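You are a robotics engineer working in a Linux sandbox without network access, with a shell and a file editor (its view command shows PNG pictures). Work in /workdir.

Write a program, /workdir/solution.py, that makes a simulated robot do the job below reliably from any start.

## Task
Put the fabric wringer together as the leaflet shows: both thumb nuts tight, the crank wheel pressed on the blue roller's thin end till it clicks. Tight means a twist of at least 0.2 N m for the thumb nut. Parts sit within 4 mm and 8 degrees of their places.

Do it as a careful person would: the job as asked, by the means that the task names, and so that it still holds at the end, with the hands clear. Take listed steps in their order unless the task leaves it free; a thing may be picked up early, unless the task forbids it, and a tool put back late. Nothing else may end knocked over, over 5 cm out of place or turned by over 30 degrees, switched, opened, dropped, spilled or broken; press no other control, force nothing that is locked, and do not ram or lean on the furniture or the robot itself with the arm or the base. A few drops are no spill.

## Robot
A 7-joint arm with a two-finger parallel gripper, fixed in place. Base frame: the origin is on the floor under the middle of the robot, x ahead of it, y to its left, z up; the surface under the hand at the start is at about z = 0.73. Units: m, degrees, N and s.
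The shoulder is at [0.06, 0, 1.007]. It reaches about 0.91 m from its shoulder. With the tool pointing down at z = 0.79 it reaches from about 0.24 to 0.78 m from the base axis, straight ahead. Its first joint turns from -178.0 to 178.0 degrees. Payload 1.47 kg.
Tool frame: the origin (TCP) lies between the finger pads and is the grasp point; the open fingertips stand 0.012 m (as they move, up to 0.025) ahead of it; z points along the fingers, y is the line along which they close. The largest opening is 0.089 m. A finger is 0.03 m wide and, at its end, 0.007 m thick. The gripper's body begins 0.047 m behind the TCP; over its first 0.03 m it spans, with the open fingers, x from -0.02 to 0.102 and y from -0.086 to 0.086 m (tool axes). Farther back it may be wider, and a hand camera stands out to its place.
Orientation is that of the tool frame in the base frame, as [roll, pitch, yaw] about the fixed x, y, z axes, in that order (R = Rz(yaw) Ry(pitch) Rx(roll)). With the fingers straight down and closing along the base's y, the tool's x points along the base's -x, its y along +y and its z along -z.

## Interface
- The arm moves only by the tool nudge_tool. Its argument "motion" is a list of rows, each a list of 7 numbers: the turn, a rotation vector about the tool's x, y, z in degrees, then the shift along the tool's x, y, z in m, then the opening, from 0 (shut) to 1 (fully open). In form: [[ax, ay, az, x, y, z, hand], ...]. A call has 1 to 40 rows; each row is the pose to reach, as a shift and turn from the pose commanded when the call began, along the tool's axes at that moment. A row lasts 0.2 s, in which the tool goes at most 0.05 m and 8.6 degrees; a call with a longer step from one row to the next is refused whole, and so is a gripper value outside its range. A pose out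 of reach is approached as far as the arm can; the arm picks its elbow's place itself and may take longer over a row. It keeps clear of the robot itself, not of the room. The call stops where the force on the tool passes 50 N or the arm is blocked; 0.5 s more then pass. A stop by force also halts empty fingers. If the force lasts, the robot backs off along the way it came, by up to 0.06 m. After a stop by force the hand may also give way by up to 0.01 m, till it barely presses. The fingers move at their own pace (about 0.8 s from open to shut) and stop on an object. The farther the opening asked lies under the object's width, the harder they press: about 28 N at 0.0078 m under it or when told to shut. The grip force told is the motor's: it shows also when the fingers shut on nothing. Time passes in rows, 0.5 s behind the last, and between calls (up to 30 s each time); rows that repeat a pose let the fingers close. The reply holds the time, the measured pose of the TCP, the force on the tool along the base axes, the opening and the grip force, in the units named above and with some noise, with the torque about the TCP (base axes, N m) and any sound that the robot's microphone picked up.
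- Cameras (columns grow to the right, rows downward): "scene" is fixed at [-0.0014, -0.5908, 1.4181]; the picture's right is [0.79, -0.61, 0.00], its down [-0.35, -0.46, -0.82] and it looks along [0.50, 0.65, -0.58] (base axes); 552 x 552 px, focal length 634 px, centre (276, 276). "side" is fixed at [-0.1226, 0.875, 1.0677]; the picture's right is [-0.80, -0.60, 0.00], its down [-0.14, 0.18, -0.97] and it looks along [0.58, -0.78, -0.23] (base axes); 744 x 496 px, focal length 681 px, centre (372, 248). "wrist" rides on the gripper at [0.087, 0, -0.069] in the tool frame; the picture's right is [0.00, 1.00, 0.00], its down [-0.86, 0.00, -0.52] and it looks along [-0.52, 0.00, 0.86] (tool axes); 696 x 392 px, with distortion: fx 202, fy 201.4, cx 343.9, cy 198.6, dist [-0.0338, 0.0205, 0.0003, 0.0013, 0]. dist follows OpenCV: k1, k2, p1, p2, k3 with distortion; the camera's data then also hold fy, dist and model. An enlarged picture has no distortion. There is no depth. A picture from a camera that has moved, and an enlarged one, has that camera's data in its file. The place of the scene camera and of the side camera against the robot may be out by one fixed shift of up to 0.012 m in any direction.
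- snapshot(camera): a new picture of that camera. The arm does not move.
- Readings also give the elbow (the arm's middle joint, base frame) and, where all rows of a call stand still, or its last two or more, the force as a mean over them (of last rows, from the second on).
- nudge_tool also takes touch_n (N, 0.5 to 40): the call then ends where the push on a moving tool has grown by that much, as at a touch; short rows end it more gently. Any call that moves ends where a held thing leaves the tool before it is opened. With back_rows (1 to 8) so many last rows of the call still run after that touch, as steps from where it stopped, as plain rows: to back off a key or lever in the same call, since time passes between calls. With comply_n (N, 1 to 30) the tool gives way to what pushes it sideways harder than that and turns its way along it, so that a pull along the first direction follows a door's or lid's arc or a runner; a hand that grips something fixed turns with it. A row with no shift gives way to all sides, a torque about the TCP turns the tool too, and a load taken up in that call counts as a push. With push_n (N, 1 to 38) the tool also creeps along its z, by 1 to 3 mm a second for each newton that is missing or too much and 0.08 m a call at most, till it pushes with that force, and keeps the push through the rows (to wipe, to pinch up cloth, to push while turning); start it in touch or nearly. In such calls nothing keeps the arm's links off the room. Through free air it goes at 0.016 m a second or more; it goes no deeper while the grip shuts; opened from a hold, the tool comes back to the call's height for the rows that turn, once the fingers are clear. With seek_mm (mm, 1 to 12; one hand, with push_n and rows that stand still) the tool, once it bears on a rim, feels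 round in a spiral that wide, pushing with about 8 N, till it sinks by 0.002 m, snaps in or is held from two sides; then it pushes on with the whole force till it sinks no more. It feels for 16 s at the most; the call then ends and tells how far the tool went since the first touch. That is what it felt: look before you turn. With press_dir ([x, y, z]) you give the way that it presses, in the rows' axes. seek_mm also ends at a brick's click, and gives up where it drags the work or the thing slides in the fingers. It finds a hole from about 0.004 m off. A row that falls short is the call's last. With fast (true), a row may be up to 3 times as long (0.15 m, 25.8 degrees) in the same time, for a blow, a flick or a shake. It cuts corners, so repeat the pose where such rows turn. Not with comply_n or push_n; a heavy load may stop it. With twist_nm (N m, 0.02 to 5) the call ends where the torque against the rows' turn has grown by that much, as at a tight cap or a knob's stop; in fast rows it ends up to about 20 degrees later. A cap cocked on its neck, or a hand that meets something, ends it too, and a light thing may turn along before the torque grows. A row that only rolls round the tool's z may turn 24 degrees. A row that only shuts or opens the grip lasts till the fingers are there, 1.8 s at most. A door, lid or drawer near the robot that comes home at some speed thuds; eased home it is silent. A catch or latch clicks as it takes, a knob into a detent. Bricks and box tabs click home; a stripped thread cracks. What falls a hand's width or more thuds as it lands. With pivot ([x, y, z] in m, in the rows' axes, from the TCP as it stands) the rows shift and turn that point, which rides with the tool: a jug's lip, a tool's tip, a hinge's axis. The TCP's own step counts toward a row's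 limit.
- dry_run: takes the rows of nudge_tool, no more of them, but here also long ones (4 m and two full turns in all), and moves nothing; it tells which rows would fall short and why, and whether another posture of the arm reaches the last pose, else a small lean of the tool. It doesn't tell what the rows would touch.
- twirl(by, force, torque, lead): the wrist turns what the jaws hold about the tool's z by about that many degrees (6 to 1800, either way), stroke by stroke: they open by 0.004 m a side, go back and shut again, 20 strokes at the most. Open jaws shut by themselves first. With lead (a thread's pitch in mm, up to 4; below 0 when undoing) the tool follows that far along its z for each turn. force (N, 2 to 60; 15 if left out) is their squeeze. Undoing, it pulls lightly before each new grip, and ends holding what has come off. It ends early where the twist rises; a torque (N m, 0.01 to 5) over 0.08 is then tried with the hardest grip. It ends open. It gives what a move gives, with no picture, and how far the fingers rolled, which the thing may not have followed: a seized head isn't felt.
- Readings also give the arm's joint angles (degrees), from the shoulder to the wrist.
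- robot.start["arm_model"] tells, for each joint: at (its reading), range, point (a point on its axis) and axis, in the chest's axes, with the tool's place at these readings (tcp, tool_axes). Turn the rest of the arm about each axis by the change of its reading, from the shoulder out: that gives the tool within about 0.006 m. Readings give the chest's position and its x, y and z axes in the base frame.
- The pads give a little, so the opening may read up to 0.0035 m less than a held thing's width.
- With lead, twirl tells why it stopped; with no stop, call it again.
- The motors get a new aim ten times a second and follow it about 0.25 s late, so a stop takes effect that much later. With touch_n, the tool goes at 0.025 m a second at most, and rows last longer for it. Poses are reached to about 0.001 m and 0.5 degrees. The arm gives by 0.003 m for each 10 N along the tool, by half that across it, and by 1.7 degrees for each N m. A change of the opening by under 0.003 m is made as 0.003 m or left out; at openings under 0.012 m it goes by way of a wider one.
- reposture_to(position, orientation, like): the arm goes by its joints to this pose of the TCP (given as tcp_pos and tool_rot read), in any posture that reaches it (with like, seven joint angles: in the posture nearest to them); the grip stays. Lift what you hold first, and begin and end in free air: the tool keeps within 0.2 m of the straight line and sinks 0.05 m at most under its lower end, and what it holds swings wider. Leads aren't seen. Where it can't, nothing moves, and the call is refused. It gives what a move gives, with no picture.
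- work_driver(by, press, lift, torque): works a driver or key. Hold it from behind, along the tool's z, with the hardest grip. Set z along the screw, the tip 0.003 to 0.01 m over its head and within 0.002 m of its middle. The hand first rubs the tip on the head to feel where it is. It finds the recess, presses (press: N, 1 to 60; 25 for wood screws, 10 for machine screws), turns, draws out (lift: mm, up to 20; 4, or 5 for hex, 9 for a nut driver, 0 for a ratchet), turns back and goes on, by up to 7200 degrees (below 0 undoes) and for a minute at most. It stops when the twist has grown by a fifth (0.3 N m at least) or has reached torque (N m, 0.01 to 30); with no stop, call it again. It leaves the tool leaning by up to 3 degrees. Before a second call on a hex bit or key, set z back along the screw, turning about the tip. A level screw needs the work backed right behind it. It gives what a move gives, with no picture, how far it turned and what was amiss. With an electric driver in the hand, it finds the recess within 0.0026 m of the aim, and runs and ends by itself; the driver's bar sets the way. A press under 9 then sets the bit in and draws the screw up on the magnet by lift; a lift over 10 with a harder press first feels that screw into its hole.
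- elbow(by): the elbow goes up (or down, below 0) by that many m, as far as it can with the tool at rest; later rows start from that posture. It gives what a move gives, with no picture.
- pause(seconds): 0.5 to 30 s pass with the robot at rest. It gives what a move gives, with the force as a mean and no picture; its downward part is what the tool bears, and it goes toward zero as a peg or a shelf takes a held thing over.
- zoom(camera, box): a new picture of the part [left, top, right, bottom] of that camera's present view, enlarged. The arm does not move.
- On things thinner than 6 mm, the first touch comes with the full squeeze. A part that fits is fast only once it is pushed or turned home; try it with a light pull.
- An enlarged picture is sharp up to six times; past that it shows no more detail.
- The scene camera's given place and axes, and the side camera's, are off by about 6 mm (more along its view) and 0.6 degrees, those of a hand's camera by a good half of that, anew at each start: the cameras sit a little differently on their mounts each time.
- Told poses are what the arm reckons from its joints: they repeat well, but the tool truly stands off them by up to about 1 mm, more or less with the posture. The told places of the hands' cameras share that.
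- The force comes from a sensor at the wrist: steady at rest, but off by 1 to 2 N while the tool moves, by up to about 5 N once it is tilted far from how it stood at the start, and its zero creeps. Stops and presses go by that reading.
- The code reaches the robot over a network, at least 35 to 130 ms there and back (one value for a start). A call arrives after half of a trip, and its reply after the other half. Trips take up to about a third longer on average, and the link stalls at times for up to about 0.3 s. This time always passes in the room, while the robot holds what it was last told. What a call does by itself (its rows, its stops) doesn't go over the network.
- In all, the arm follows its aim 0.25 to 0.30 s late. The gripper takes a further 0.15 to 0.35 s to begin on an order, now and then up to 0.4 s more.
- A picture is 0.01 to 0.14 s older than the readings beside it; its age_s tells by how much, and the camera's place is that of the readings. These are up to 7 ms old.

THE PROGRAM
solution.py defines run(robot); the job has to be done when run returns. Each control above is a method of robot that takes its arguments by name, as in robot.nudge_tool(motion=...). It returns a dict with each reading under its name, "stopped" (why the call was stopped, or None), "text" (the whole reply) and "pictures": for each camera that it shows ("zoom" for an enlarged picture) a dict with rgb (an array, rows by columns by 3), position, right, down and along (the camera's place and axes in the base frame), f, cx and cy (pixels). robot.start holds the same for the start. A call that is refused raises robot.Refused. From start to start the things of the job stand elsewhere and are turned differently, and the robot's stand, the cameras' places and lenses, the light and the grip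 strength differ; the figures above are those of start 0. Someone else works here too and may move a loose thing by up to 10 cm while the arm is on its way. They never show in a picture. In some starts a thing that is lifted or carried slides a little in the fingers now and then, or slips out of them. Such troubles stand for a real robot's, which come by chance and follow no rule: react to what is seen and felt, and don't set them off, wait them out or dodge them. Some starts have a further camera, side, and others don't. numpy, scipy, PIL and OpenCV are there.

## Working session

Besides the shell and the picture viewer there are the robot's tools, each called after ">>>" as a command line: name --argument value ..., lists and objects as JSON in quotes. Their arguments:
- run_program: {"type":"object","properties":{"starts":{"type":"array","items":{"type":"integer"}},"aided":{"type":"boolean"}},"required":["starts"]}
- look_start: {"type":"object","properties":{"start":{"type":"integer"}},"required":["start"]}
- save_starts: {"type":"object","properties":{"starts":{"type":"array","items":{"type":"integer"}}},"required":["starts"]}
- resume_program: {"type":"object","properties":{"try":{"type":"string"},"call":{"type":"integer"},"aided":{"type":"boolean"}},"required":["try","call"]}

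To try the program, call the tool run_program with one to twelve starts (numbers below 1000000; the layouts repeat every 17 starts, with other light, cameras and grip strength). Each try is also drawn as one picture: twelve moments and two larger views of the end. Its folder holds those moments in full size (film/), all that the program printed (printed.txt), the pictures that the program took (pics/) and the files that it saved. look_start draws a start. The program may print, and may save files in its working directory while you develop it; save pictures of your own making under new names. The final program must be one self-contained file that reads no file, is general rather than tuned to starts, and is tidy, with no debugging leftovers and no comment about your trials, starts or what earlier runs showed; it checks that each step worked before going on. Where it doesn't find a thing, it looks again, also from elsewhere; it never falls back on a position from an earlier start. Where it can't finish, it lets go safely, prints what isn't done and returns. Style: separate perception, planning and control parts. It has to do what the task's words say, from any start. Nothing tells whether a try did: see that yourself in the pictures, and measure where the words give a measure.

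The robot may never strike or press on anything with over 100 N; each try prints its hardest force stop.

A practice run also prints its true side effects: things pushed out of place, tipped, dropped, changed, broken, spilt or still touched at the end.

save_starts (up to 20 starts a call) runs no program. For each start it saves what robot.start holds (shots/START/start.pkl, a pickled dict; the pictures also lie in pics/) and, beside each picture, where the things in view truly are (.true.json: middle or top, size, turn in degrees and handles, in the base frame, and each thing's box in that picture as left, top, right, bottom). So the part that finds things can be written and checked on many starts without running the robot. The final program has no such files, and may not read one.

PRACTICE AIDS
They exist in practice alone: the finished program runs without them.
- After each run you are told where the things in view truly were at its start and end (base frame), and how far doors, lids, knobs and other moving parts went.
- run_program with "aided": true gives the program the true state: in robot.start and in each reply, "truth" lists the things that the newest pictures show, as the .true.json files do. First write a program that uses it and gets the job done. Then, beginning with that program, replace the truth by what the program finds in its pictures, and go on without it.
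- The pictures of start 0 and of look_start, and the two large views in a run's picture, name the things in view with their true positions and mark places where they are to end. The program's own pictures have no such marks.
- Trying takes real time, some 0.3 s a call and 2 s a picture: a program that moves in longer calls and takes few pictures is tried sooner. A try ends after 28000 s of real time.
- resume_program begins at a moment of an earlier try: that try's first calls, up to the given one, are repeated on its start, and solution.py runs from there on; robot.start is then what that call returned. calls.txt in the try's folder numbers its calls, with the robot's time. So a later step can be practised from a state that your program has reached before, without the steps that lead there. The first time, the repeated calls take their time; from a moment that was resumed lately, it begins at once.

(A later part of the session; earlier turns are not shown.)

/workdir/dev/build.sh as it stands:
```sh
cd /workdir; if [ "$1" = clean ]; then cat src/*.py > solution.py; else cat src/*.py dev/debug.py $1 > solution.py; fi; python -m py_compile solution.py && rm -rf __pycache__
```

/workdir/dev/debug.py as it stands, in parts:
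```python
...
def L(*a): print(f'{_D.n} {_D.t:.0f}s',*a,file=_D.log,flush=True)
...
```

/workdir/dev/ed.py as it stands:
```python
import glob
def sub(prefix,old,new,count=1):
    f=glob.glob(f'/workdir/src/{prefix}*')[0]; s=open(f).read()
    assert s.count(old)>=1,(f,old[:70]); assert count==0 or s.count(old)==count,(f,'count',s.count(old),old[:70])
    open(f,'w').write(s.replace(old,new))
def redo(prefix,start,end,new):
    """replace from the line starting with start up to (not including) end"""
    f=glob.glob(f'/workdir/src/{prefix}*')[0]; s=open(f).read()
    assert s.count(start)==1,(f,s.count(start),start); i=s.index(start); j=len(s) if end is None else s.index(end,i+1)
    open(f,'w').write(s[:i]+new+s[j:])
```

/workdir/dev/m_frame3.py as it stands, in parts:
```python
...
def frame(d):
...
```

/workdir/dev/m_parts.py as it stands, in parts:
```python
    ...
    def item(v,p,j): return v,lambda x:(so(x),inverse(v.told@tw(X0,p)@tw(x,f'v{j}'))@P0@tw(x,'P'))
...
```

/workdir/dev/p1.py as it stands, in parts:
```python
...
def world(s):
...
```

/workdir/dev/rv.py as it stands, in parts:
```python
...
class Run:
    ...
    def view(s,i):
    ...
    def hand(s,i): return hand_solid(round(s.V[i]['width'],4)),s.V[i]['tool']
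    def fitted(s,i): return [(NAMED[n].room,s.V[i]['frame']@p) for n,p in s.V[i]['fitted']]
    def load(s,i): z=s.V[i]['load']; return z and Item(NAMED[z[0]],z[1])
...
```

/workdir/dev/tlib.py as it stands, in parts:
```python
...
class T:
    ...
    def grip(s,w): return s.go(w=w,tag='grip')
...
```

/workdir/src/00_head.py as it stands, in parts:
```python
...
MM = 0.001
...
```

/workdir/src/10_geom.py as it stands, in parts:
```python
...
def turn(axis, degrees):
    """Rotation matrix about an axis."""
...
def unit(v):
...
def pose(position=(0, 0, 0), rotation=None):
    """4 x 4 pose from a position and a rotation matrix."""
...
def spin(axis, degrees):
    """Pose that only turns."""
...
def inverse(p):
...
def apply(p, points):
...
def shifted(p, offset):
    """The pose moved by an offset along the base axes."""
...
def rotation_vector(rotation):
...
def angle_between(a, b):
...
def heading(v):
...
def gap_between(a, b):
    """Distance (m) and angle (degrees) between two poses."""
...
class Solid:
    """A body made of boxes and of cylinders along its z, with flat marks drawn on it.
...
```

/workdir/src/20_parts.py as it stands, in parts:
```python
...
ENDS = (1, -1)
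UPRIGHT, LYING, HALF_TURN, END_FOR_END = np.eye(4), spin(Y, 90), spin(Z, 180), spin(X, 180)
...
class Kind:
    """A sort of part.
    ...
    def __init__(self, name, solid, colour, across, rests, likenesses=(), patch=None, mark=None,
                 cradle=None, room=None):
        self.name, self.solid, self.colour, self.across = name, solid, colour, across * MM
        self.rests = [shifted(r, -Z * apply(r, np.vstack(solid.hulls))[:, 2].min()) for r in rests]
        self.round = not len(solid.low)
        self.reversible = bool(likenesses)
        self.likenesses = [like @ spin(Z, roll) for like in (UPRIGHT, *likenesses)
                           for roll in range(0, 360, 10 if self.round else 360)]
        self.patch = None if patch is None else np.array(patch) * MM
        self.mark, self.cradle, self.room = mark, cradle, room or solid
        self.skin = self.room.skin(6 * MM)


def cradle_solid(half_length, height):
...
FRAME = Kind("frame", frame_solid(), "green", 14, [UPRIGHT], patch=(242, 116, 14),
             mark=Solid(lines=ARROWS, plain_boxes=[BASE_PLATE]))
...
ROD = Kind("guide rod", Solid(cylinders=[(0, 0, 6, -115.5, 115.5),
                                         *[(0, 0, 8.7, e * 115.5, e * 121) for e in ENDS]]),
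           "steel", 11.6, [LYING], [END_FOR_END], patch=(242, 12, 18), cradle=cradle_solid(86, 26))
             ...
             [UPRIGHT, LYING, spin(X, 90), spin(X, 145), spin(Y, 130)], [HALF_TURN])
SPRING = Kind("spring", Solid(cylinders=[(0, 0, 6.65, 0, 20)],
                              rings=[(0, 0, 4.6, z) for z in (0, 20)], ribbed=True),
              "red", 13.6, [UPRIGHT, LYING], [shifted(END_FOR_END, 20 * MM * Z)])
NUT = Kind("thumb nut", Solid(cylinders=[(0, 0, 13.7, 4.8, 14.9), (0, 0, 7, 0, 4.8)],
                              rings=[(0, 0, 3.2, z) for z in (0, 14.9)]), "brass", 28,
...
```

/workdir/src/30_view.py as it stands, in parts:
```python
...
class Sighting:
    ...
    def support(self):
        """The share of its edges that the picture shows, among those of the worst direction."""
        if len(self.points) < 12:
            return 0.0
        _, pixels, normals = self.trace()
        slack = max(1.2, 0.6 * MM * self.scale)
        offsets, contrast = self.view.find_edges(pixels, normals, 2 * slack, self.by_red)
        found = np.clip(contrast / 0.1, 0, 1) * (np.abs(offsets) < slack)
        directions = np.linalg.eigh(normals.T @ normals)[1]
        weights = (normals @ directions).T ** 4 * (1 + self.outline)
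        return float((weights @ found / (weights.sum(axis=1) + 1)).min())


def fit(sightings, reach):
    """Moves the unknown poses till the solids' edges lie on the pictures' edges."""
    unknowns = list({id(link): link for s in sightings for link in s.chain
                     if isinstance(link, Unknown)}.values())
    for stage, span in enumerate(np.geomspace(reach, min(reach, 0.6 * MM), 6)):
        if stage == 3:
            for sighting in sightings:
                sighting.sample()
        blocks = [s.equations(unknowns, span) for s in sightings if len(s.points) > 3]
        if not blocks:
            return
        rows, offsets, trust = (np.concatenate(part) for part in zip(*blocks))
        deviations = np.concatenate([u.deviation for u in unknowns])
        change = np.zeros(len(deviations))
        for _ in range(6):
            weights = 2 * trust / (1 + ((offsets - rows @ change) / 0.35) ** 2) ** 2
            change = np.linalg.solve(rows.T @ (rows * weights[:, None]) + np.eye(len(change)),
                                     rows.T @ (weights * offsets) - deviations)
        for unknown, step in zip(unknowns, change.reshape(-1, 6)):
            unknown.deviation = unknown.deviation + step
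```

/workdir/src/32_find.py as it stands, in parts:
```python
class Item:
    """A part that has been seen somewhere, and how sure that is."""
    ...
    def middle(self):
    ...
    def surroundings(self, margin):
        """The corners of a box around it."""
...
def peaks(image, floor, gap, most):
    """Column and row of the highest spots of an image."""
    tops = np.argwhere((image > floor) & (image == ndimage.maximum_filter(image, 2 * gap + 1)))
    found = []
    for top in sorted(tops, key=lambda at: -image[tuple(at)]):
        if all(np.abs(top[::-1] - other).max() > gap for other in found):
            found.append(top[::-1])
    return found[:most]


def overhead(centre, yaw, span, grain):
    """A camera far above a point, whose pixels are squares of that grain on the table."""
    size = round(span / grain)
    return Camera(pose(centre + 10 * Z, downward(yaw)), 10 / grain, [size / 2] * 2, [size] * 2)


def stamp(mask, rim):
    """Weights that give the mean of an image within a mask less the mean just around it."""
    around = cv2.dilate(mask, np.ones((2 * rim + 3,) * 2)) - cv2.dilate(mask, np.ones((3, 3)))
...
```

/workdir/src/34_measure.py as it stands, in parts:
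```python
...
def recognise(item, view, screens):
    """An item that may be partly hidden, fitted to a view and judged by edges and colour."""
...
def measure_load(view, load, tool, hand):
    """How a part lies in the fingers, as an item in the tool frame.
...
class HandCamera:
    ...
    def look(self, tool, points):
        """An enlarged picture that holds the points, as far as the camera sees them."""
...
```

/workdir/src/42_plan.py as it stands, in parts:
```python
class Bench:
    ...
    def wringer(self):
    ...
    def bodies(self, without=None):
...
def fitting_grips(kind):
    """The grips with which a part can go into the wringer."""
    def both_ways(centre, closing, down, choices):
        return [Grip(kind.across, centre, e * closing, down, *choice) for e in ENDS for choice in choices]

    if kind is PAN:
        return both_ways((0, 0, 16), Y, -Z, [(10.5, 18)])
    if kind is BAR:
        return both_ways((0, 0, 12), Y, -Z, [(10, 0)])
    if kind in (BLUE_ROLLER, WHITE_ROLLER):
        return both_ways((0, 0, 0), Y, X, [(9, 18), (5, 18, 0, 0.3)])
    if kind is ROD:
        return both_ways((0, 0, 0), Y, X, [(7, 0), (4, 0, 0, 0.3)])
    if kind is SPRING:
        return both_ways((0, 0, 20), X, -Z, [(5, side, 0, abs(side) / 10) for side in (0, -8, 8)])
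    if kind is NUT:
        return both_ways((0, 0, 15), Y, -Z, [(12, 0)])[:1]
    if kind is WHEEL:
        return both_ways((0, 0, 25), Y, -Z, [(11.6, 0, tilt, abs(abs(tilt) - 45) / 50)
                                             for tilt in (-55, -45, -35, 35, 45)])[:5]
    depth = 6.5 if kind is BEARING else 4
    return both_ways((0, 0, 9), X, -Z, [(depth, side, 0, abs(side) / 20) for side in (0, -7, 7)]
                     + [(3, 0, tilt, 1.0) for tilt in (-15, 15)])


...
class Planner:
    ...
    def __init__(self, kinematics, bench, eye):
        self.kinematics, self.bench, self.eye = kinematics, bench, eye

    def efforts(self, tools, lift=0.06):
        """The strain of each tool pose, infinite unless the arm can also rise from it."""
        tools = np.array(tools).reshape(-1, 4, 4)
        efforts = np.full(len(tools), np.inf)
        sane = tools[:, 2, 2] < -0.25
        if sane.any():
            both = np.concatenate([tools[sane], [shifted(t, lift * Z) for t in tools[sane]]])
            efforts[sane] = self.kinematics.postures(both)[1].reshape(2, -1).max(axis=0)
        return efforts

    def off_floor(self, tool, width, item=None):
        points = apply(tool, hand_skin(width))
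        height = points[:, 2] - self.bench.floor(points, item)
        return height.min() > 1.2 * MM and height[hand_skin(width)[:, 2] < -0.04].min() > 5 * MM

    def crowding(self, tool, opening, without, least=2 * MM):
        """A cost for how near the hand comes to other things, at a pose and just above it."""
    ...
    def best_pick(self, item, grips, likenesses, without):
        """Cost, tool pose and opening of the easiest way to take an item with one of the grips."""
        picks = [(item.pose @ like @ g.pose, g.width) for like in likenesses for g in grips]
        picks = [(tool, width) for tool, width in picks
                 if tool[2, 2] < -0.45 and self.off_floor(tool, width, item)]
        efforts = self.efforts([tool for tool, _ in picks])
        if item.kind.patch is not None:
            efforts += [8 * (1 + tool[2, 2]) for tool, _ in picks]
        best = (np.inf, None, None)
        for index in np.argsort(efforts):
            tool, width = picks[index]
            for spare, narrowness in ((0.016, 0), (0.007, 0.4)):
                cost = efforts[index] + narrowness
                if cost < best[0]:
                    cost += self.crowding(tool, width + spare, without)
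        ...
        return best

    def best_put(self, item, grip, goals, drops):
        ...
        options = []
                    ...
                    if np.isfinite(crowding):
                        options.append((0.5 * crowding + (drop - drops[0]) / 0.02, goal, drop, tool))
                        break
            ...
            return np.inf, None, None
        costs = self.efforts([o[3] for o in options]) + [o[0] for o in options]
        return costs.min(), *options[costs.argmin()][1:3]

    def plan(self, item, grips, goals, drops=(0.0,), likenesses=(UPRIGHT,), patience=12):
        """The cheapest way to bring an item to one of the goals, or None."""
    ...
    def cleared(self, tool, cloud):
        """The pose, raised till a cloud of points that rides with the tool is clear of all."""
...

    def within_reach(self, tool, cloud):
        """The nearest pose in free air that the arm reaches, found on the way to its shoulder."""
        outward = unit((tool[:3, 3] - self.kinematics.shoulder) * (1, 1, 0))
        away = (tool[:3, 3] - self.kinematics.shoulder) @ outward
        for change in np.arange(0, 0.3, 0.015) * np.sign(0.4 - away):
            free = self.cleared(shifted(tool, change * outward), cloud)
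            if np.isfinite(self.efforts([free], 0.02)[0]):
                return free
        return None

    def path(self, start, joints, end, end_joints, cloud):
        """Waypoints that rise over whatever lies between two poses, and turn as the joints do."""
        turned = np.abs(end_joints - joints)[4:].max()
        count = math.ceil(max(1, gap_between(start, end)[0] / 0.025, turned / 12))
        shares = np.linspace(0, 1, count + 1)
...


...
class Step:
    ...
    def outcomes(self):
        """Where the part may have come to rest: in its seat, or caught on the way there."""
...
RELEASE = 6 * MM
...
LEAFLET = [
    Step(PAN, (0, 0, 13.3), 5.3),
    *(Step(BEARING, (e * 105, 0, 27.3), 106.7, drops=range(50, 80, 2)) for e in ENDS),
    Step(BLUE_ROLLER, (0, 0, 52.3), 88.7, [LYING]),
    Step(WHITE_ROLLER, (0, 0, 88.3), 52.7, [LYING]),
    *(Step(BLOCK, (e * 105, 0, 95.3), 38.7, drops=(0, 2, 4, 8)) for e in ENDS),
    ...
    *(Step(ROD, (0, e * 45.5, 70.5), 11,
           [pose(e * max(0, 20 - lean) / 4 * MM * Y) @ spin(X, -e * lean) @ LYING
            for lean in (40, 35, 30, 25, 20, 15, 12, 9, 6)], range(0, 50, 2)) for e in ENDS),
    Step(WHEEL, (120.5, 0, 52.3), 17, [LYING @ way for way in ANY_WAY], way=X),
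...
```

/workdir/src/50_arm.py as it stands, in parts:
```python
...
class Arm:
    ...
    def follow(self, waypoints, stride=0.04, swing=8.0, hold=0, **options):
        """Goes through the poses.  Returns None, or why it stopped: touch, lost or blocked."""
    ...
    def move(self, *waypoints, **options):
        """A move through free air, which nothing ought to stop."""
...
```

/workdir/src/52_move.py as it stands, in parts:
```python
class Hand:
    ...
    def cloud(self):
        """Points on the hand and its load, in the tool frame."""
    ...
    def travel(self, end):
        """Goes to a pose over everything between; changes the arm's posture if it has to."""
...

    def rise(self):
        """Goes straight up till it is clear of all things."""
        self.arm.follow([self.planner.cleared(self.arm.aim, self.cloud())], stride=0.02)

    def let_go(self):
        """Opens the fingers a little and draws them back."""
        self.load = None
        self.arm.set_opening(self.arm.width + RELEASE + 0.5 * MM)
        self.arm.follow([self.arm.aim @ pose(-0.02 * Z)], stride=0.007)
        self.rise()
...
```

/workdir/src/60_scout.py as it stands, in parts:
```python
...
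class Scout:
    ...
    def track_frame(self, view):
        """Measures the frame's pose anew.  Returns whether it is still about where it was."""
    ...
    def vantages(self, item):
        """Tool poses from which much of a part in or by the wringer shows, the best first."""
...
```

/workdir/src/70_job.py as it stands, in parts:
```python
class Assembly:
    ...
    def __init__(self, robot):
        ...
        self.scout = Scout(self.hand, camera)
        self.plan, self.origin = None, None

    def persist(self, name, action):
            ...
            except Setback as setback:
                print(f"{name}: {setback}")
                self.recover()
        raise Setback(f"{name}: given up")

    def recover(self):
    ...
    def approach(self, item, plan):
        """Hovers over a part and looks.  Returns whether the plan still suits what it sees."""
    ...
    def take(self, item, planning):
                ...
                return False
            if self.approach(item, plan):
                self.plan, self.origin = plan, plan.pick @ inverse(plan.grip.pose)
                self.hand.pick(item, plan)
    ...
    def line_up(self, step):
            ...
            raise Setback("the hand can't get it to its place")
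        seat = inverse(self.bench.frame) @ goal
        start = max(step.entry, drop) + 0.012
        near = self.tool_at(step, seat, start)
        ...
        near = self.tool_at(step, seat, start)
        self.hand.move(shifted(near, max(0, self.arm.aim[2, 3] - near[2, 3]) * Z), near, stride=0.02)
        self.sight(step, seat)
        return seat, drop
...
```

```bash
cd /workdir && cat > /tmp/e1.py <<'EOF'
exec(open('/workdir/dev/ed.py').read())
redo('20','SPRING = Kind','NUT = Kind','''SPRING = Kind("spring", Solid(cylinders=[(0, 0, 6.65, 1.2, 18.8)],
                              rings=[(0, 0, 4.6, z) for z in (1.2, 18.8)], ribbed=True),
              "red", 13.6, [UPRIGHT, LYING], [shifted(END_FOR_END, 20 * MM * Z)],
              room=Solid(plain_cylinders=[(0, 0, 6.8, 0, 20)]))
''')
sub('20','''        self.rests = [shifted(r, -Z * apply(r, np.vstack(solid.hulls))[:, 2].min()) for r in rests]
''','''        self.mark, self.cradle, self.room = mark, cradle, room or solid
        hull = np.vstack(self.room.hulls)
        self.rests = [shifted(rest, -Z * apply(rest, hull)[:, 2].min()) for rest in rests]
''')
sub('20','''        self.mark, self.cradle, self.room = mark, cradle, room or solid
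        self.skin''','''        self.skin''')
sub('30','''        slack = max(1.2, 0.6 * MM * self.scale)''','''        slack = max(1.2, (1.2 if self.solid.ribbed else 0.6) * MM * self.scale)''')
sub('30','''np.geomspace(reach, min(reach, 0.6 * MM), 6)):''','''np.geomspace(reach, min(reach, finest), 6)):''')
sub('30','''    for stage, span in enumerate(''','''    finest = (2.0 if sightings[0].solid.ribbed else 0.6) * MM
    for stage, span in enumerate(''')
sub('42','[(10.5, 18)]','[(9.5, 18)]')
EOF
python /tmp/e1.py; cat > dev/q6.py <<'EOF'
exec(open('/workdir/dev/rv.py').read())
R=Run('016'); ims=[]
for i in (176,177,178,180,201,202):
    v=R.view(i); L=R.load(176); L.pose=shifted(L.pose,-0.001*Z); l=measure_load(v,L,R.V[i]['tool'],R.hand(i)); m=l.pose@inverse(L.pose); print(i,round(l.merit,2),(l.middle-L.middle)*1e3,rotation_vector(m[:3,:3]))
v=R.view(203); F=R.V[204]['frame']; scr=[R.hand(203),(FRAME.solid,F)]+R.fitted(203); st=LEAFLET[7]; t=time.time()
r=[recognise(Item(SPRING,F@o),v,scr) for o in st.outcomes()]; b=max(r,key=lambda i:i.merit); print(r[0].merit,b.merit,apply(inverse(F),b.middle)*1e3,b.pose[:3,2],time.time()-t)
src=open('dev/p1.py').read().split("if __name__")[0].split('\n',1)[1]; exec(src)
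for s in (1,3,4,8,10,14,15,12,9,11):
    B,P=world(s); f=B.frame; print(s,(f[:3,3]-P.kinematics.shoulder)[:2],round(heading(f[:3,0])),'r',np.hypot(*(f[:3,3]-P.kinematics.shoulder)[:2]).round(3))
B,P=world(15); B.loose=[]; B.fitted=[(s.kind,s.seats[0]) for s in LEAFLET[:12]]
for lean in (15,12,9,6,3,0,-3):
  for sh in (0,2,4):
    e=1; seat=pose([0,(45.5+sh)*MM,70.5*MM])@spin(X,-lean)@LYING; out=[]
    for g in fitting_grips(ROD)[:2]:
        for drop in range(0,90,2):
            tool=shifted(B.frame@seat@g.pose,drop*MM*Z)
            if np.isfinite(P.crowding(tool,g.width+RELEASE,None)): out.append((drop,P.efforts([tool])[0].round(1),P.efforts([tool],0.02)[0].round(1))); break
    print(lean,sh,[tuple(map(float,o)) for o in out],end=' | ')
  print()
EOF
OMP_NUM_THREADS=1 python dev/q6.py
```

```text
176 0.88 [ 0.12 -0.02  0.  ] [0. 0. 0.]
177 0.79 [1.08 0.58 0.  ] [0. 0. 0.]
178 0.84 [0.92 0.17 0.  ] [0. 0. 0.]
180 0.82 [0.51 0.34 0.  ] [0. 0. 0.]
201 0.91 [-0.69  0.49  0.  ] [0. 0. 0.]
202 0.93 [-0.44  0.03  0.  ] [0. 0. 0.]
0.7060950509556746 0.9854958603146434 [104.35  -1.95 135.98] [-0.87  0.    0.5 ] 1.3136329650878906
1 [0.38 0.46] -45 r 0.599
3 [0.38 0.47] -45 r 0.599
4 [0.42 0.43] -46 r 0.605
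8 [0.36 0.48] -41 r 0.602
10 [0.42 0.43] -45 r 0.6
14 [0.41 0.44] -44 r 0.606
15 [0.34 0.5 ] -45 r 0.607
12 [0.43 0.34] 41 r 0.552
9 [0.36 0.36] -44 r 0.506
11 [0.58 0.02] -90 r 0.578
15 0 [(82.0, inf, inf), (78.0, inf, inf)] | 15 2 [(24.0, inf, inf), (22.0, inf, inf)] | 15 4 [(24.0, inf, inf), (22.0, inf, inf)] | 
12 0 [(82.0, inf, inf), (78.0, inf, inf)] | 12 2 [(74.0, inf, inf), (70.0, inf, inf)] | 12 4 [(26.0, inf, 0.6), (22.0, inf, 0.6)] | 
9 0 [(82.0, inf, 0.5), (80.0, inf, 0.5)] | 9 2 [(74.0, inf, 0.5), (72.0, inf, 0.5)] | 9 4 [(74.0, inf, 0.5), (50.0, 0.6, 0.5)] | 
6 0 [(84.0, 0.4, 0.4), (80.0, 0.4, 0.4)] | 6 2 [(76.0, 0.4, 0.4), (72.0, 0.4, 0.4)] | 6 4 [(76.0, 0.4, 0.4), (72.0, 0.4, 0.4)] | 
3 0 [(84.0, 0.4, 0.4), (82.0, 0.4, 0.4)] | 3 2 [(76.0, 0.4, 0.4), (74.0, 0.4, 0.4)] | 3 4 [(76.0, 0.4, 0.4), (74.0, 0.4, 0.4)] | 
0 0 [(84.0, 0.3, 0.3), (82.0, 0.3, 0.3)] | 0 2 [(78.0, 0.3, 0.3), (74.0, 0.3, 0.3)] | 0 4 [(78.0, 0.3, 0.3), (74.0, 0.3, 0.3)] | 
-3 0 [(80.0, 0.3, 0.3), (82.0, 0.3, 0.3)] | -3 2 [(78.0, 0.3, 0.3), (76.0, 0.3, 0.3)] | -3 4 [(78.0, 0.3, 0.3), (76.0, 0.3, 0.3)] | 
```

```bash
cd /workdir && cat > /tmp/e1.py <<'EOF'
exec(open('/workdir/dev/ed.py').read())
redo('42','    def within_reach','    def path','''    def within_reach(self, tool, cloud):
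        """The nearest pose in free air that the arm reaches: more upright, or nearer its middle."""
        outward = (tool[:3, 3] - self.kinematics.shoulder) * (1, 1, 0)
        inward = unit(outward) * np.sign(0.4 - np.linalg.norm(outward))
        lean, axis = angle_between(tool[:3, 2], -Z), np.cross(tool[:3, 2], -Z)
        righted = [pose(tool[:3, 3], turn(axis, by) @ tool[:3, :3])
                   for by in np.arange(2, min(lean, 15) + 0.1, 2)]
        for option in [tool, *righted, *(shifted(tool, by * inward) for by in np.arange(1, 20) * 0.015)]:
            free = self.cleared(option, cloud)
            if np.isfinite(self.efforts([free], 0.015)[0]):
                return free
        return None

''')
sub('42','''        self.kinematics, self.bench, self.eye = kinematics, bench, eye
''','''        self.kinematics, self.bench, self.eye = kinematics, bench, eye
        self.spurned = []
''')
sub('42','''.reshape(2, -1).max(axis=0)
        return efforts
''','''.reshape(2, -1).max(axis=0)
        return efforts

    def aversion(self, tool):
        """A cost for trying again at a pose of the tool at which something went wrong."""
        gaps = [gap_between(tool, other) for other in self.spurned]
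        return sum(1.5 for distance, angle in gaps if distance < 0.02 and angle < 8)
''')
sub('42','''        efforts = self.efforts([tool for tool, _ in picks])
''','''        efforts = self.efforts([tool for tool, _ in picks]) + [self.aversion(p[0]) for p in picks]
''')
sub('42','''options.append((0.5 * crowding + (drop - drops[0]) / 0.02, goal, drop, tool))''','''cost = 0.5 * crowding + (drop - drops[0]) / 0.02 + self.aversion(tool)
                        options.append((cost, goal, drop, tool))''')
sub('42','costs = self.efforts([o[3] for o in options]) + [o[0] for o in options]','''tools = [o[3] for o in options]
        costs = np.minimum(self.efforts(tools), self.efforts(tools, 0.018) + 0.7)
        costs += [o[0] for o in options]''')
sub('42','''           [pose(e * max(0, 20 - lean) / 4 * MM * Y) @ spin(X, -e * lean) @ LYING
            for lean in (40, 35, 30, 25, 20, 15, 12, 9, 6)], range(0, 50, 2)) for e in ENDS),''','''           [pose(e * np.clip(20 - lean, 0, 8) / 2 * MM * Y) @ spin(X, -e * lean) @ LYING
            for lean in (40, 35, 30, 25, 20, 15, 13.5, 12, 9, 3)], range(0, 80, 2)) for e in ENDS),''')
redo('52','    def rise','    def let_go','''    def rise(self):
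        """Goes up till it is clear of all things."""
        above = self.planner.cleared(self.arm.aim, self.cloud())
        if above[2, 3] > self.arm.aim[2, 3]:
            free = self.planner.within_reach(self.arm.aim, self.cloud())
            straight = free is None or np.hypot(*(free - above)[:2, 3]) > MM
            self.arm.follow([above if straight else free], stride=0.02)

''')
redo('60','        found = []\n        for tool in self.vantages','\n\nSURVEY','''        found = []
        for tool in self.vantages(Item(step.kind, self.bench.frame @ step.seats[0]))[:3]:
            self.hand.travel(tool)
            view = self.look(Item(step.kind, self.bench.frame @ step.seats[0]).surroundings(0.04))
            if not self.track_frame(view):
                continue
            screens = [*self.hand.bodies(), *self.bench.wringer()]
            seated, *amiss = [recognise(Item(step.kind, self.bench.frame @ at), view, screens)
                              for at in step.outcomes()]
            seated.merit += 0.12
            if seated.merit > max(0.72, *(item.merit for item in amiss)):
                return seated
            found += [seated, *amiss]
        return max((item for item in found if item.merit > 0.55), key=lambda i: i.merit, default=None)
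''')
sub('70','''                print(f"{name}: {setback}")
''','''                print(f"{name}: {setback}")
                self.planner.spurned += self.aims
                self.aims = []
''')
sub('70','''        self.plan, self.origin = None, None
''','''        self.plan, self.origin, self.aims = None, None, []
''')
sub('70','''            if self.approach(item, plan):
''','''            self.aims = [plan.pick]
            if self.approach(item, plan):
''')
sub('70','''        seat = inverse(self.bench.frame) @ goal
''','''        seat, self.aims = inverse(self.bench.frame) @ goal, [shifted(goal @ grip.pose, drop * Z)]
''')
sub('70','''        self.hand.move(shifted(near, max(0, self.arm.aim[2, 3] - near[2, 3]) * Z), near, stride=0.02)
''','''        over = pose(near[:3, 3] * (1, 1, 0) + self.arm.aim[:3, 3] * Z, self.arm.aim[:3, :3])
        self.hand.move(over, near, stride=0.02)
''')
EOF
python /tmp/e1.py; export OMP_NUM_THREADS=1; (python dev/p1.py 0 1 3 4 > /tmp/a.txt 2>&1 &  python dev/p1.py 8 10 14 15 > /tmp/b.txt 2>&1; wait); cat /tmp/a.txt /tmp/b.txt | sed 's/bea.*bar/../'; bash dev/build.sh
```

```text
0 46s pan0.7 ..0.3 nut0.3 nut1.2 rod1.3(t0>40)d0 rod2.2(t0>15)d22 whe0.7(t45>52)
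1 31s pan0.9 ..0.5 nut0.4 nut0.4 rod2.8(t0>12)d22 rod2.5(t0>15)d22 whe1.3(t45>45)
3 36s pan0.9 ..0.5 nut0.4 nut<shift 1.0 t15>15>0.3 rod2.8(t0>12)d22 rod2.5(t0>15)d22 whe1.3(t45>45)
4 27s pan1.0 ..0.5 nut0.4 nut0.4 rod3.6(t0>12)d22 rod2.9(t10>15)d22 whe1.4(t45>45)
8 28s pan0.9 ..0.5 nut0.4 nut0.4 rod3.5(t0>12)d22 rod2.5(t0>15)d22 whe1.3(t45>45)
10 28s pan1.0 ..0.5 nut0.4 nut0.5 rod3.5(t0>12)d22 rod2.9(t10>15)d22 whe1.4(t45>45)
14 44s pan1.0 ..0.6 nut0.4 nut<shift 4.7 t32>58>0.3 rod3.6(t0>12)d22 rod2.9(t10>15)d22 whe1.4(t45>45)
15 29s pan0.9 ..0.5 nut0.4 nut1.1 rod3.5(t0>12)d22 rod2.4(t0>15)d22 whe1.2(t45>45)
```

>>> run_program --starts '[0,15]' --aided true

```text
start 0: the program ran to its end; ended at 421 s after 259 calls; force stops 0; side effects: none; picture: runs/022_start0/film.png
truly, at the start (base frame, m): wringer frame middle [0.499, 0.102, 0.819], turned -90.0 degrees; drip pan middle [0.438, -0.228, 0.747], turned -90.0 degrees; blue drive roller middle [0.489, 0.397, 0.764], turned 180.0 degrees; white roller middle [0.561, 0.407, 0.764], turned 180.0 degrees; top bar middle [0.389, 0.407, 0.745], turned -90.0 degrees; brass bearing middle [0.404, 0.214, 0.748], turned -45.0 degrees; pressure block middle [0.28, 0.197, 0.752], turned 60.0 degrees; red spring middle [0.292, 0.11, 0.749], turned -168.0 degrees; guide rod middle [0.523, -0.198, 0.757], turned 0.0 degrees; brass bearing middle [0.298, 0.074, 0.748], turned -68.0 degrees; pressure block middle [0.393, 0.116, 0.752], turned -91.0 degrees; red spring middle [0.482, -0.05, 0.749], turned -165.0 degrees; guide rod middle [0.571, -0.198, 0.757], turned 0.0 degrees; thumb nut middle [0.408, -0.019, 0.746], turned -84.0 degrees; thumb nut middle [0.343, -0.172, 0.746], turned -90.0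 degrees; crank wheel middle [0.295, -0.039, 0.767], turned -177.0 degrees
truly, at the end (base frame, m): wringer frame middle [0.499, 0.102, 0.819], turned -90.0 degrees; drip pan middle [0.499, 0.102, 0.76], turned 90.0 degrees; blue drive roller middle [0.5, 0.093, 0.791], turned -180.0 degrees; white roller middle [0.498, 0.103, 0.827], turned -180.0 degrees; top bar middle [0.434, 0.349, 0.745], turned -90.0 degrees; brass bearing middle [0.499, -0.003, 0.775], turned -90.0 degrees; pressure block middle [0.498, -0.003, 0.847], turned 90.0 degrees; red spring middle [0.498, -0.002, 0.862], turned 165.0 degrees; guide rod middle [0.523, -0.198, 0.757], turned 0.0 degrees; brass bearing middle [0.499, 0.207, 0.775], turned -89.0 degrees; pressure block middle [0.499, 0.207, 0.847], turned 90.0 degrees; red spring middle [0.499, 0.207, 0.862], turned -50.0 degrees; guide rod middle [0.571, -0.198, 0.757], turned 0.0 degrees; thumb nut middle [0.408, -0.019, 0.746], turned -84.0 degrees; thumb nut middle [0.343, -0.172, 0.746], turned -90.0 degrees; crank wheel middle [0.295, -0.039, 0.767], turned -177.0 degrees
top bar: the part left the fingers
top bar: the hand can't get at it
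top bar: the hand can't get at it
top bar: the hand can't get at it
top bar: the hand can't get at it
top bar: the hand can't get at it
top bar: the hand can't get at it
top bar: the hand can't get at it
Not fitted: top bar, thumb nut, thumb nut, guide rod, guide rod, crank wheel
real 497 cpu 60

start 15: the program ran to its end; ended at 647 s after 400 calls; force stops 0; side effects: none; picture: runs/022_start15/film.png
truly, at the start (base frame, m): wringer frame middle [0.402, 0.501, 0.819], turned -45.0 degrees; drip pan middle [0.593, 0.225, 0.747], turned -45.0 degrees; blue drive roller middle [0.186, 0.702, 0.764], turned -135.0 degrees; white roller middle [0.23, 0.76, 0.764], turned -135.0 degrees; top bar middle [0.108, 0.639, 0.745], turned -45.0 degrees; brass bearing middle [0.269, 0.356, 0.748], turned 133.0 degrees; pressure block middle [0.296, 0.32, 0.752], turned 166.0 degrees; red spring middle [0.126, 0.461, 0.749], turned -169.0 degrees; guide rod middle [0.632, 0.306, 0.757], turned 45.0 degrees; brass bearing middle [0.36, 0.26, 0.748], turned -53.0 degrees; pressure block middle [0.269, 0.487, 0.752], turned 128.0 degrees; red spring middle [0.419, 0.319, 0.749], turned 9.0 degrees; guide rod middle [0.665, 0.34, 0.757], turned 45.0 degrees; thumb nut middle [0.313, 0.454, 0.746], turned -58.0 degrees; thumb nut middle [0.486, 0.197, 0.746], turned -45.0 degrees; crank wheel middle [0.55, 0.126, 0.767], turned -45.0 degrees
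truly, at the end (base frame, m): wringer frame middle [0.402, 0.501, 0.819], turned -45.0 degrees; drip pan middle [0.402, 0.5, 0.76], turned 135.0 degrees; blue drive roller middle [0.409, 0.494, 0.791], turned -135.0 degrees; white roller middle [0.402, 0.501, 0.827], turned -135.0 degrees; top bar middle [0.108, 0.639, 0.745], turned -46.0 degrees; brass bearing middle [0.327, 0.575, 0.775], turned -44.0 degrees; pressure block middle [0.477, 0.427, 0.847], turned 135.0 degrees; red spring middle [0.327, 0.574, 0.862], turned -30.0 degrees; guide rod middle [0.632, 0.306, 0.757], turned 45.0 degrees; brass bearing middle [0.476, 0.426, 0.775], turned -45.0 degrees; pressure block middle [0.327, 0.575, 0.847], turned -45.0 degrees; red spring middle [0.477, 0.426, 0.862], turned 30.0 degrees; guide rod middle [0.665, 0.34, 0.757], turned 45.0 degrees; thumb nut middle [0.313, 0.454, 0.746], turned -58.0 degrees; thumb nut middle [0.486, 0.197, 0.746], turned -45.0 degrees; crank wheel middle [0.55, 0.126, 0.767], turned -45.0 degrees
bearing: the fingers met something on the way down
bearing: the fingers met something on the way down
bearing: the fingers met something on the way down
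spring: the part left the fingers
top bar: the frame is nowhere to be seen
top bar: the frame is nowhere to be seen
top bar: the frame is nowhere to be seen
top bar: the frame is nowhere to be seen
top bar: the frame is nowhere to be seen
top bar: the frame is nowhere to be seen
top bar: the frame is nowhere to be seen
top bar: the frame is nowhere to be seen
Not fitted: top bar, thumb nut, thumb nut, guide rod, guide rod, crank wheel
real 735 cpu 53
```

```bash
cd /workdir && ls && wc -l src/* && cat runs/022_start0/log.txt | tail -n 70
```

```text
dev
pics
runs
shots
solution.py
src
start0
    19 src/00_head.py
   229 src/10_geom.py
   124 src/20_parts.py
   242 src/30_view.py
   189 src/32_find.py
   110 src/34_measure.py
    85 src/40_kin.py
   414 src/42_plan.py
   131 src/50_arm.py
    98 src/52_move.py
   190 src/60_scout.py
   257 src/70_job.py
  2088 total
176 286s   load pic34 0.9 [0.2 0.5 0. ][0. 0. 0.]
176 286s   frame pic34 0.73 [ 0.2 -1.  -1.5][0.  0.  0.2]
178 288s   load pic35 0.91 [ 0.7 -0.2  0. ][0. 0. 0.]
178 288s   frame pic35 0.75 [-0.3  0.2 -0.1][0. 0. 0.]
180 291s   feel False from [ 0.5  0.5 -0.4] at [-104.7   -0.4  154.4] off [ 0.6 -0.  -0. ] F [0. 0. 0.] T [1. 0. 0.] w 0.0211
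180 291s   ease True 30.7 [ 0.6 -0.2 29. ]
181 293s   feel False from [ 0.6 -0.  -0. ] at [-105.1    0.1  127.1] off [ 0.2  0.5 -0.3] F [0.3 0.2 0.1] T [-2.  4.  1.] w 0.0211
181 293s   ease True 4.0 [0.1 0.3 1.7]
187 299s   frame pic36 0.82 [0.3 0.4 1.4][0.  0.  0.1]
187 299s  fitted pressure block (0.96, '[0.2 0.4 0.1][-0.5 -0.1  0. ]') pic36 true[-0.   0.4 -0.4] tilt2
187 299s STEP spring 1
190 309s   find spring98
190 309s  confirm spring pic37 [-0.  -0.5 -0.1][-0.3 -0.5  0. ] up 1.0 z 0.0 true[0.8 0.3 0.2] tilt0
190 309s  pick spring cost 0.4 tilt 0 0 drop 5 open 30 [  5. -36.  22. 166.  18.  50.  -9.]
192 312s   feel False from [ 0.3 -0.6  0.8] at [  -7.8 -207.7   40.6] off [0.1 0.  0.9] F [ 0.2  0.1 -0.2] T [-2.  3.  0.] w 0.03
197 319s   load pic38 0.84 [0.2 0.2 0. ][0. 0. 0.]
197 319s   frame pic38 0.78 [ 0.1  0.3 -0.1][ 0.   0.  -0.1]
199 320s   load pic39 0.73 [ 0.2 -0.1  0. ][0. 0. 0.]
199 320s   frame pic39 0.74 [-0.3 -0.3 -0.3][0. 0. 0.]
201 323s   feel True from [ 0.5  0.4 -0.6] at [105.1  -0.  172.4] off [0.3 0.6 7. ] F [-0.3  0.  -0.1] T [-1. -3.  0.] w 0.014
202 325s   push 6 at [105.1  -0.1 162.5] F [0.2 0.  0.1] T [-2.  4.  0.] turn [ 0.  -0.1 -0. ] w 0.014
202 325s   ease True 12.7 [0.1 0.4 8.5]
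203 326s   feel False from [0. 0. 0.] at [105.1  -0.  158.7] off [-0.   0.1  0.2] F [0.1 0.3 0.1] T [-2. -1.  0.] w 0.014
203 326s   ease True 6.5 [0.1 0.5 4.7]
209 332s   frame pic40 0.9 [-0.2  0.6  0.5][ 0.   0.  -0.3]
209 332s  fitted spring (1.07, '[-1.1 -0.9  0.3][-0.5  0.9  0. ]') pic40 true[-0.7  1.  -0.6] tilt0
209 332s STEP spring 1
212 354s   find spring98
212 354s  confirm spring pic41 [ 0.3  1.6 -0. ][ 0.2  0.2 -0. ] up 1.0 z 0.0 true[-0.6 -0.5  0.2] tilt0
212 354s  pick spring cost 1.0 tilt 15 15 drop 0 open 30 [-22.  -0.   8. 141.  24.  37.  87.]
214 358s   feel False from [-0.4 -0.6  0.2] at [156.3 -19.   30.7] off [-0.1 -0.4  0.5] F [-0.2  0.3 -0.1] T [-3. -2. -1.] w 0.0295
219 365s   load pic42 0.79 [-0.3  0.1  0. ][0. 0. 0.]
221 369s   feel True from [-0.1 -0.7  0.4] at [217.1 -86.9  30.8] off [ 0.2 -0.2  3. ] F [0.2 0.  0.5] T [-1.  2.  0.] w 0.0136
227 375s   find spring97
227 375s  confirm spring pic43 [-0.4 -0.3  0. ][0. 0. 0.] up 1.0 z 0.0 true[ 0.7 -0.2  0.2] tilt0
227 375s  pick spring cost 0.3 tilt 0 0 drop 5 open 30 [-27. -10.  10. 148.   2.  42.   1.]
229 379s   feel False from [-0.3 -0.1 -0.1] at [214.4 -92.3  39.3] off [-0.1 -0.7 -0.2] F [ 0.  -0.1 -0.3] T [2. 1. 0.] w 0.0295
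234 386s   load pic44 0.87 [-0.1  0.5  0. ][0. 0. 0.]
234 386s   frame pic44 0.72 [ 0.5 -1.2 -1.5][0.  0.  0.2]
236 388s   load pic45 0.94 [0.3 0.3 0. ][0. 0. 0.]
236 388s   frame pic45 0.75 [ 0.  -0.1 -0.2][ 0.  0. -0.]
238 391s   feel False from [ 0.   0.7 -0.4] at [-105.9    0.   163.5] off [-0.2  0.9 -0.8] F [-0.1  0.4  0.1] T [-6. -1.  0.] w 0.014
238 391s   ease True 12.7 [-0.1  0.8 10.3]
239 392s   feel False from [-0.2  0.9 -0.8] at [-105.6   -0.3  158.1] off [ 0.1  0.6 -0.5] F [ 0.1 -0.2  0. ] T [4. 0. 0.] w 0.014
239 392s   ease True 6.5 [0.2 0.5 4.9]
245 398s   frame pic46 0.86 [-0.3  0.8  2.3][0.  0.  0.2]
245 398s  fitted spring (1.07, '[ 0.8 -0.1  0.2][-1.  -1.4 -0. ]') pic46 true[-0.1  0.3 -1.1] tilt2
245 398s STEP top bar 1
248 405s   find bar97
248 405s  confirm top bar pic47 [-0.7 -0.7 -0.2][ 0.   0.  -0.1] up 1.0 z 0.2 true[-0.2  0.6 -0. ] tilt0
248 405s  pick top bar cost 0.3 tilt 0 0 drop 0 open 72 [ 14.  25.  40. 114. -21.  49. -24.]
250 408s   feel False from [-0.3  0.3 -1. ] at [-305.  -109.7   22. ] off [-0.4  0.5 -0.8] F [-0.1  0.1 -0.1] T [-2. -1.  0.] w 0.0715
254 415s   ! nudge_tool stopped in row 10: the held thing left the tool; the commanded pose is now the measured one
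254 415s SETBACK the part left the fingers ['fit', 'line_up', 'travel', 'move', 'move']
254 415s STEP top bar 2
257 419s   find bar97 bar46
257 419s survey bar97 nut87 nut85 wheel82 rod71 rod69
257 419s SETBACK the hand can't get at it ['fit', 'fetch']
257 419s STEP top bar 3
257 419s SETBACK the hand can't get at it ['fit', 'fetch']
257 419s STEP top bar 4
257 419s SETBACK the hand can't get at it ['fit', 'fetch']
257 419s STEP top bar 5
257 419s SETBACK the hand can't get at it ['fit', 'fetch']
257 419s STEP top bar 6
257 419s SETBACK the hand can't get at it ['fit', 'fetch']
257 419s STEP top bar 7
257 419s SETBACK the hand can't get at it ['fit', 'fetch']
257 419s STEP top bar 8
257 419s SETBACK the hand can't get at it ['fit', 'fetch']
```

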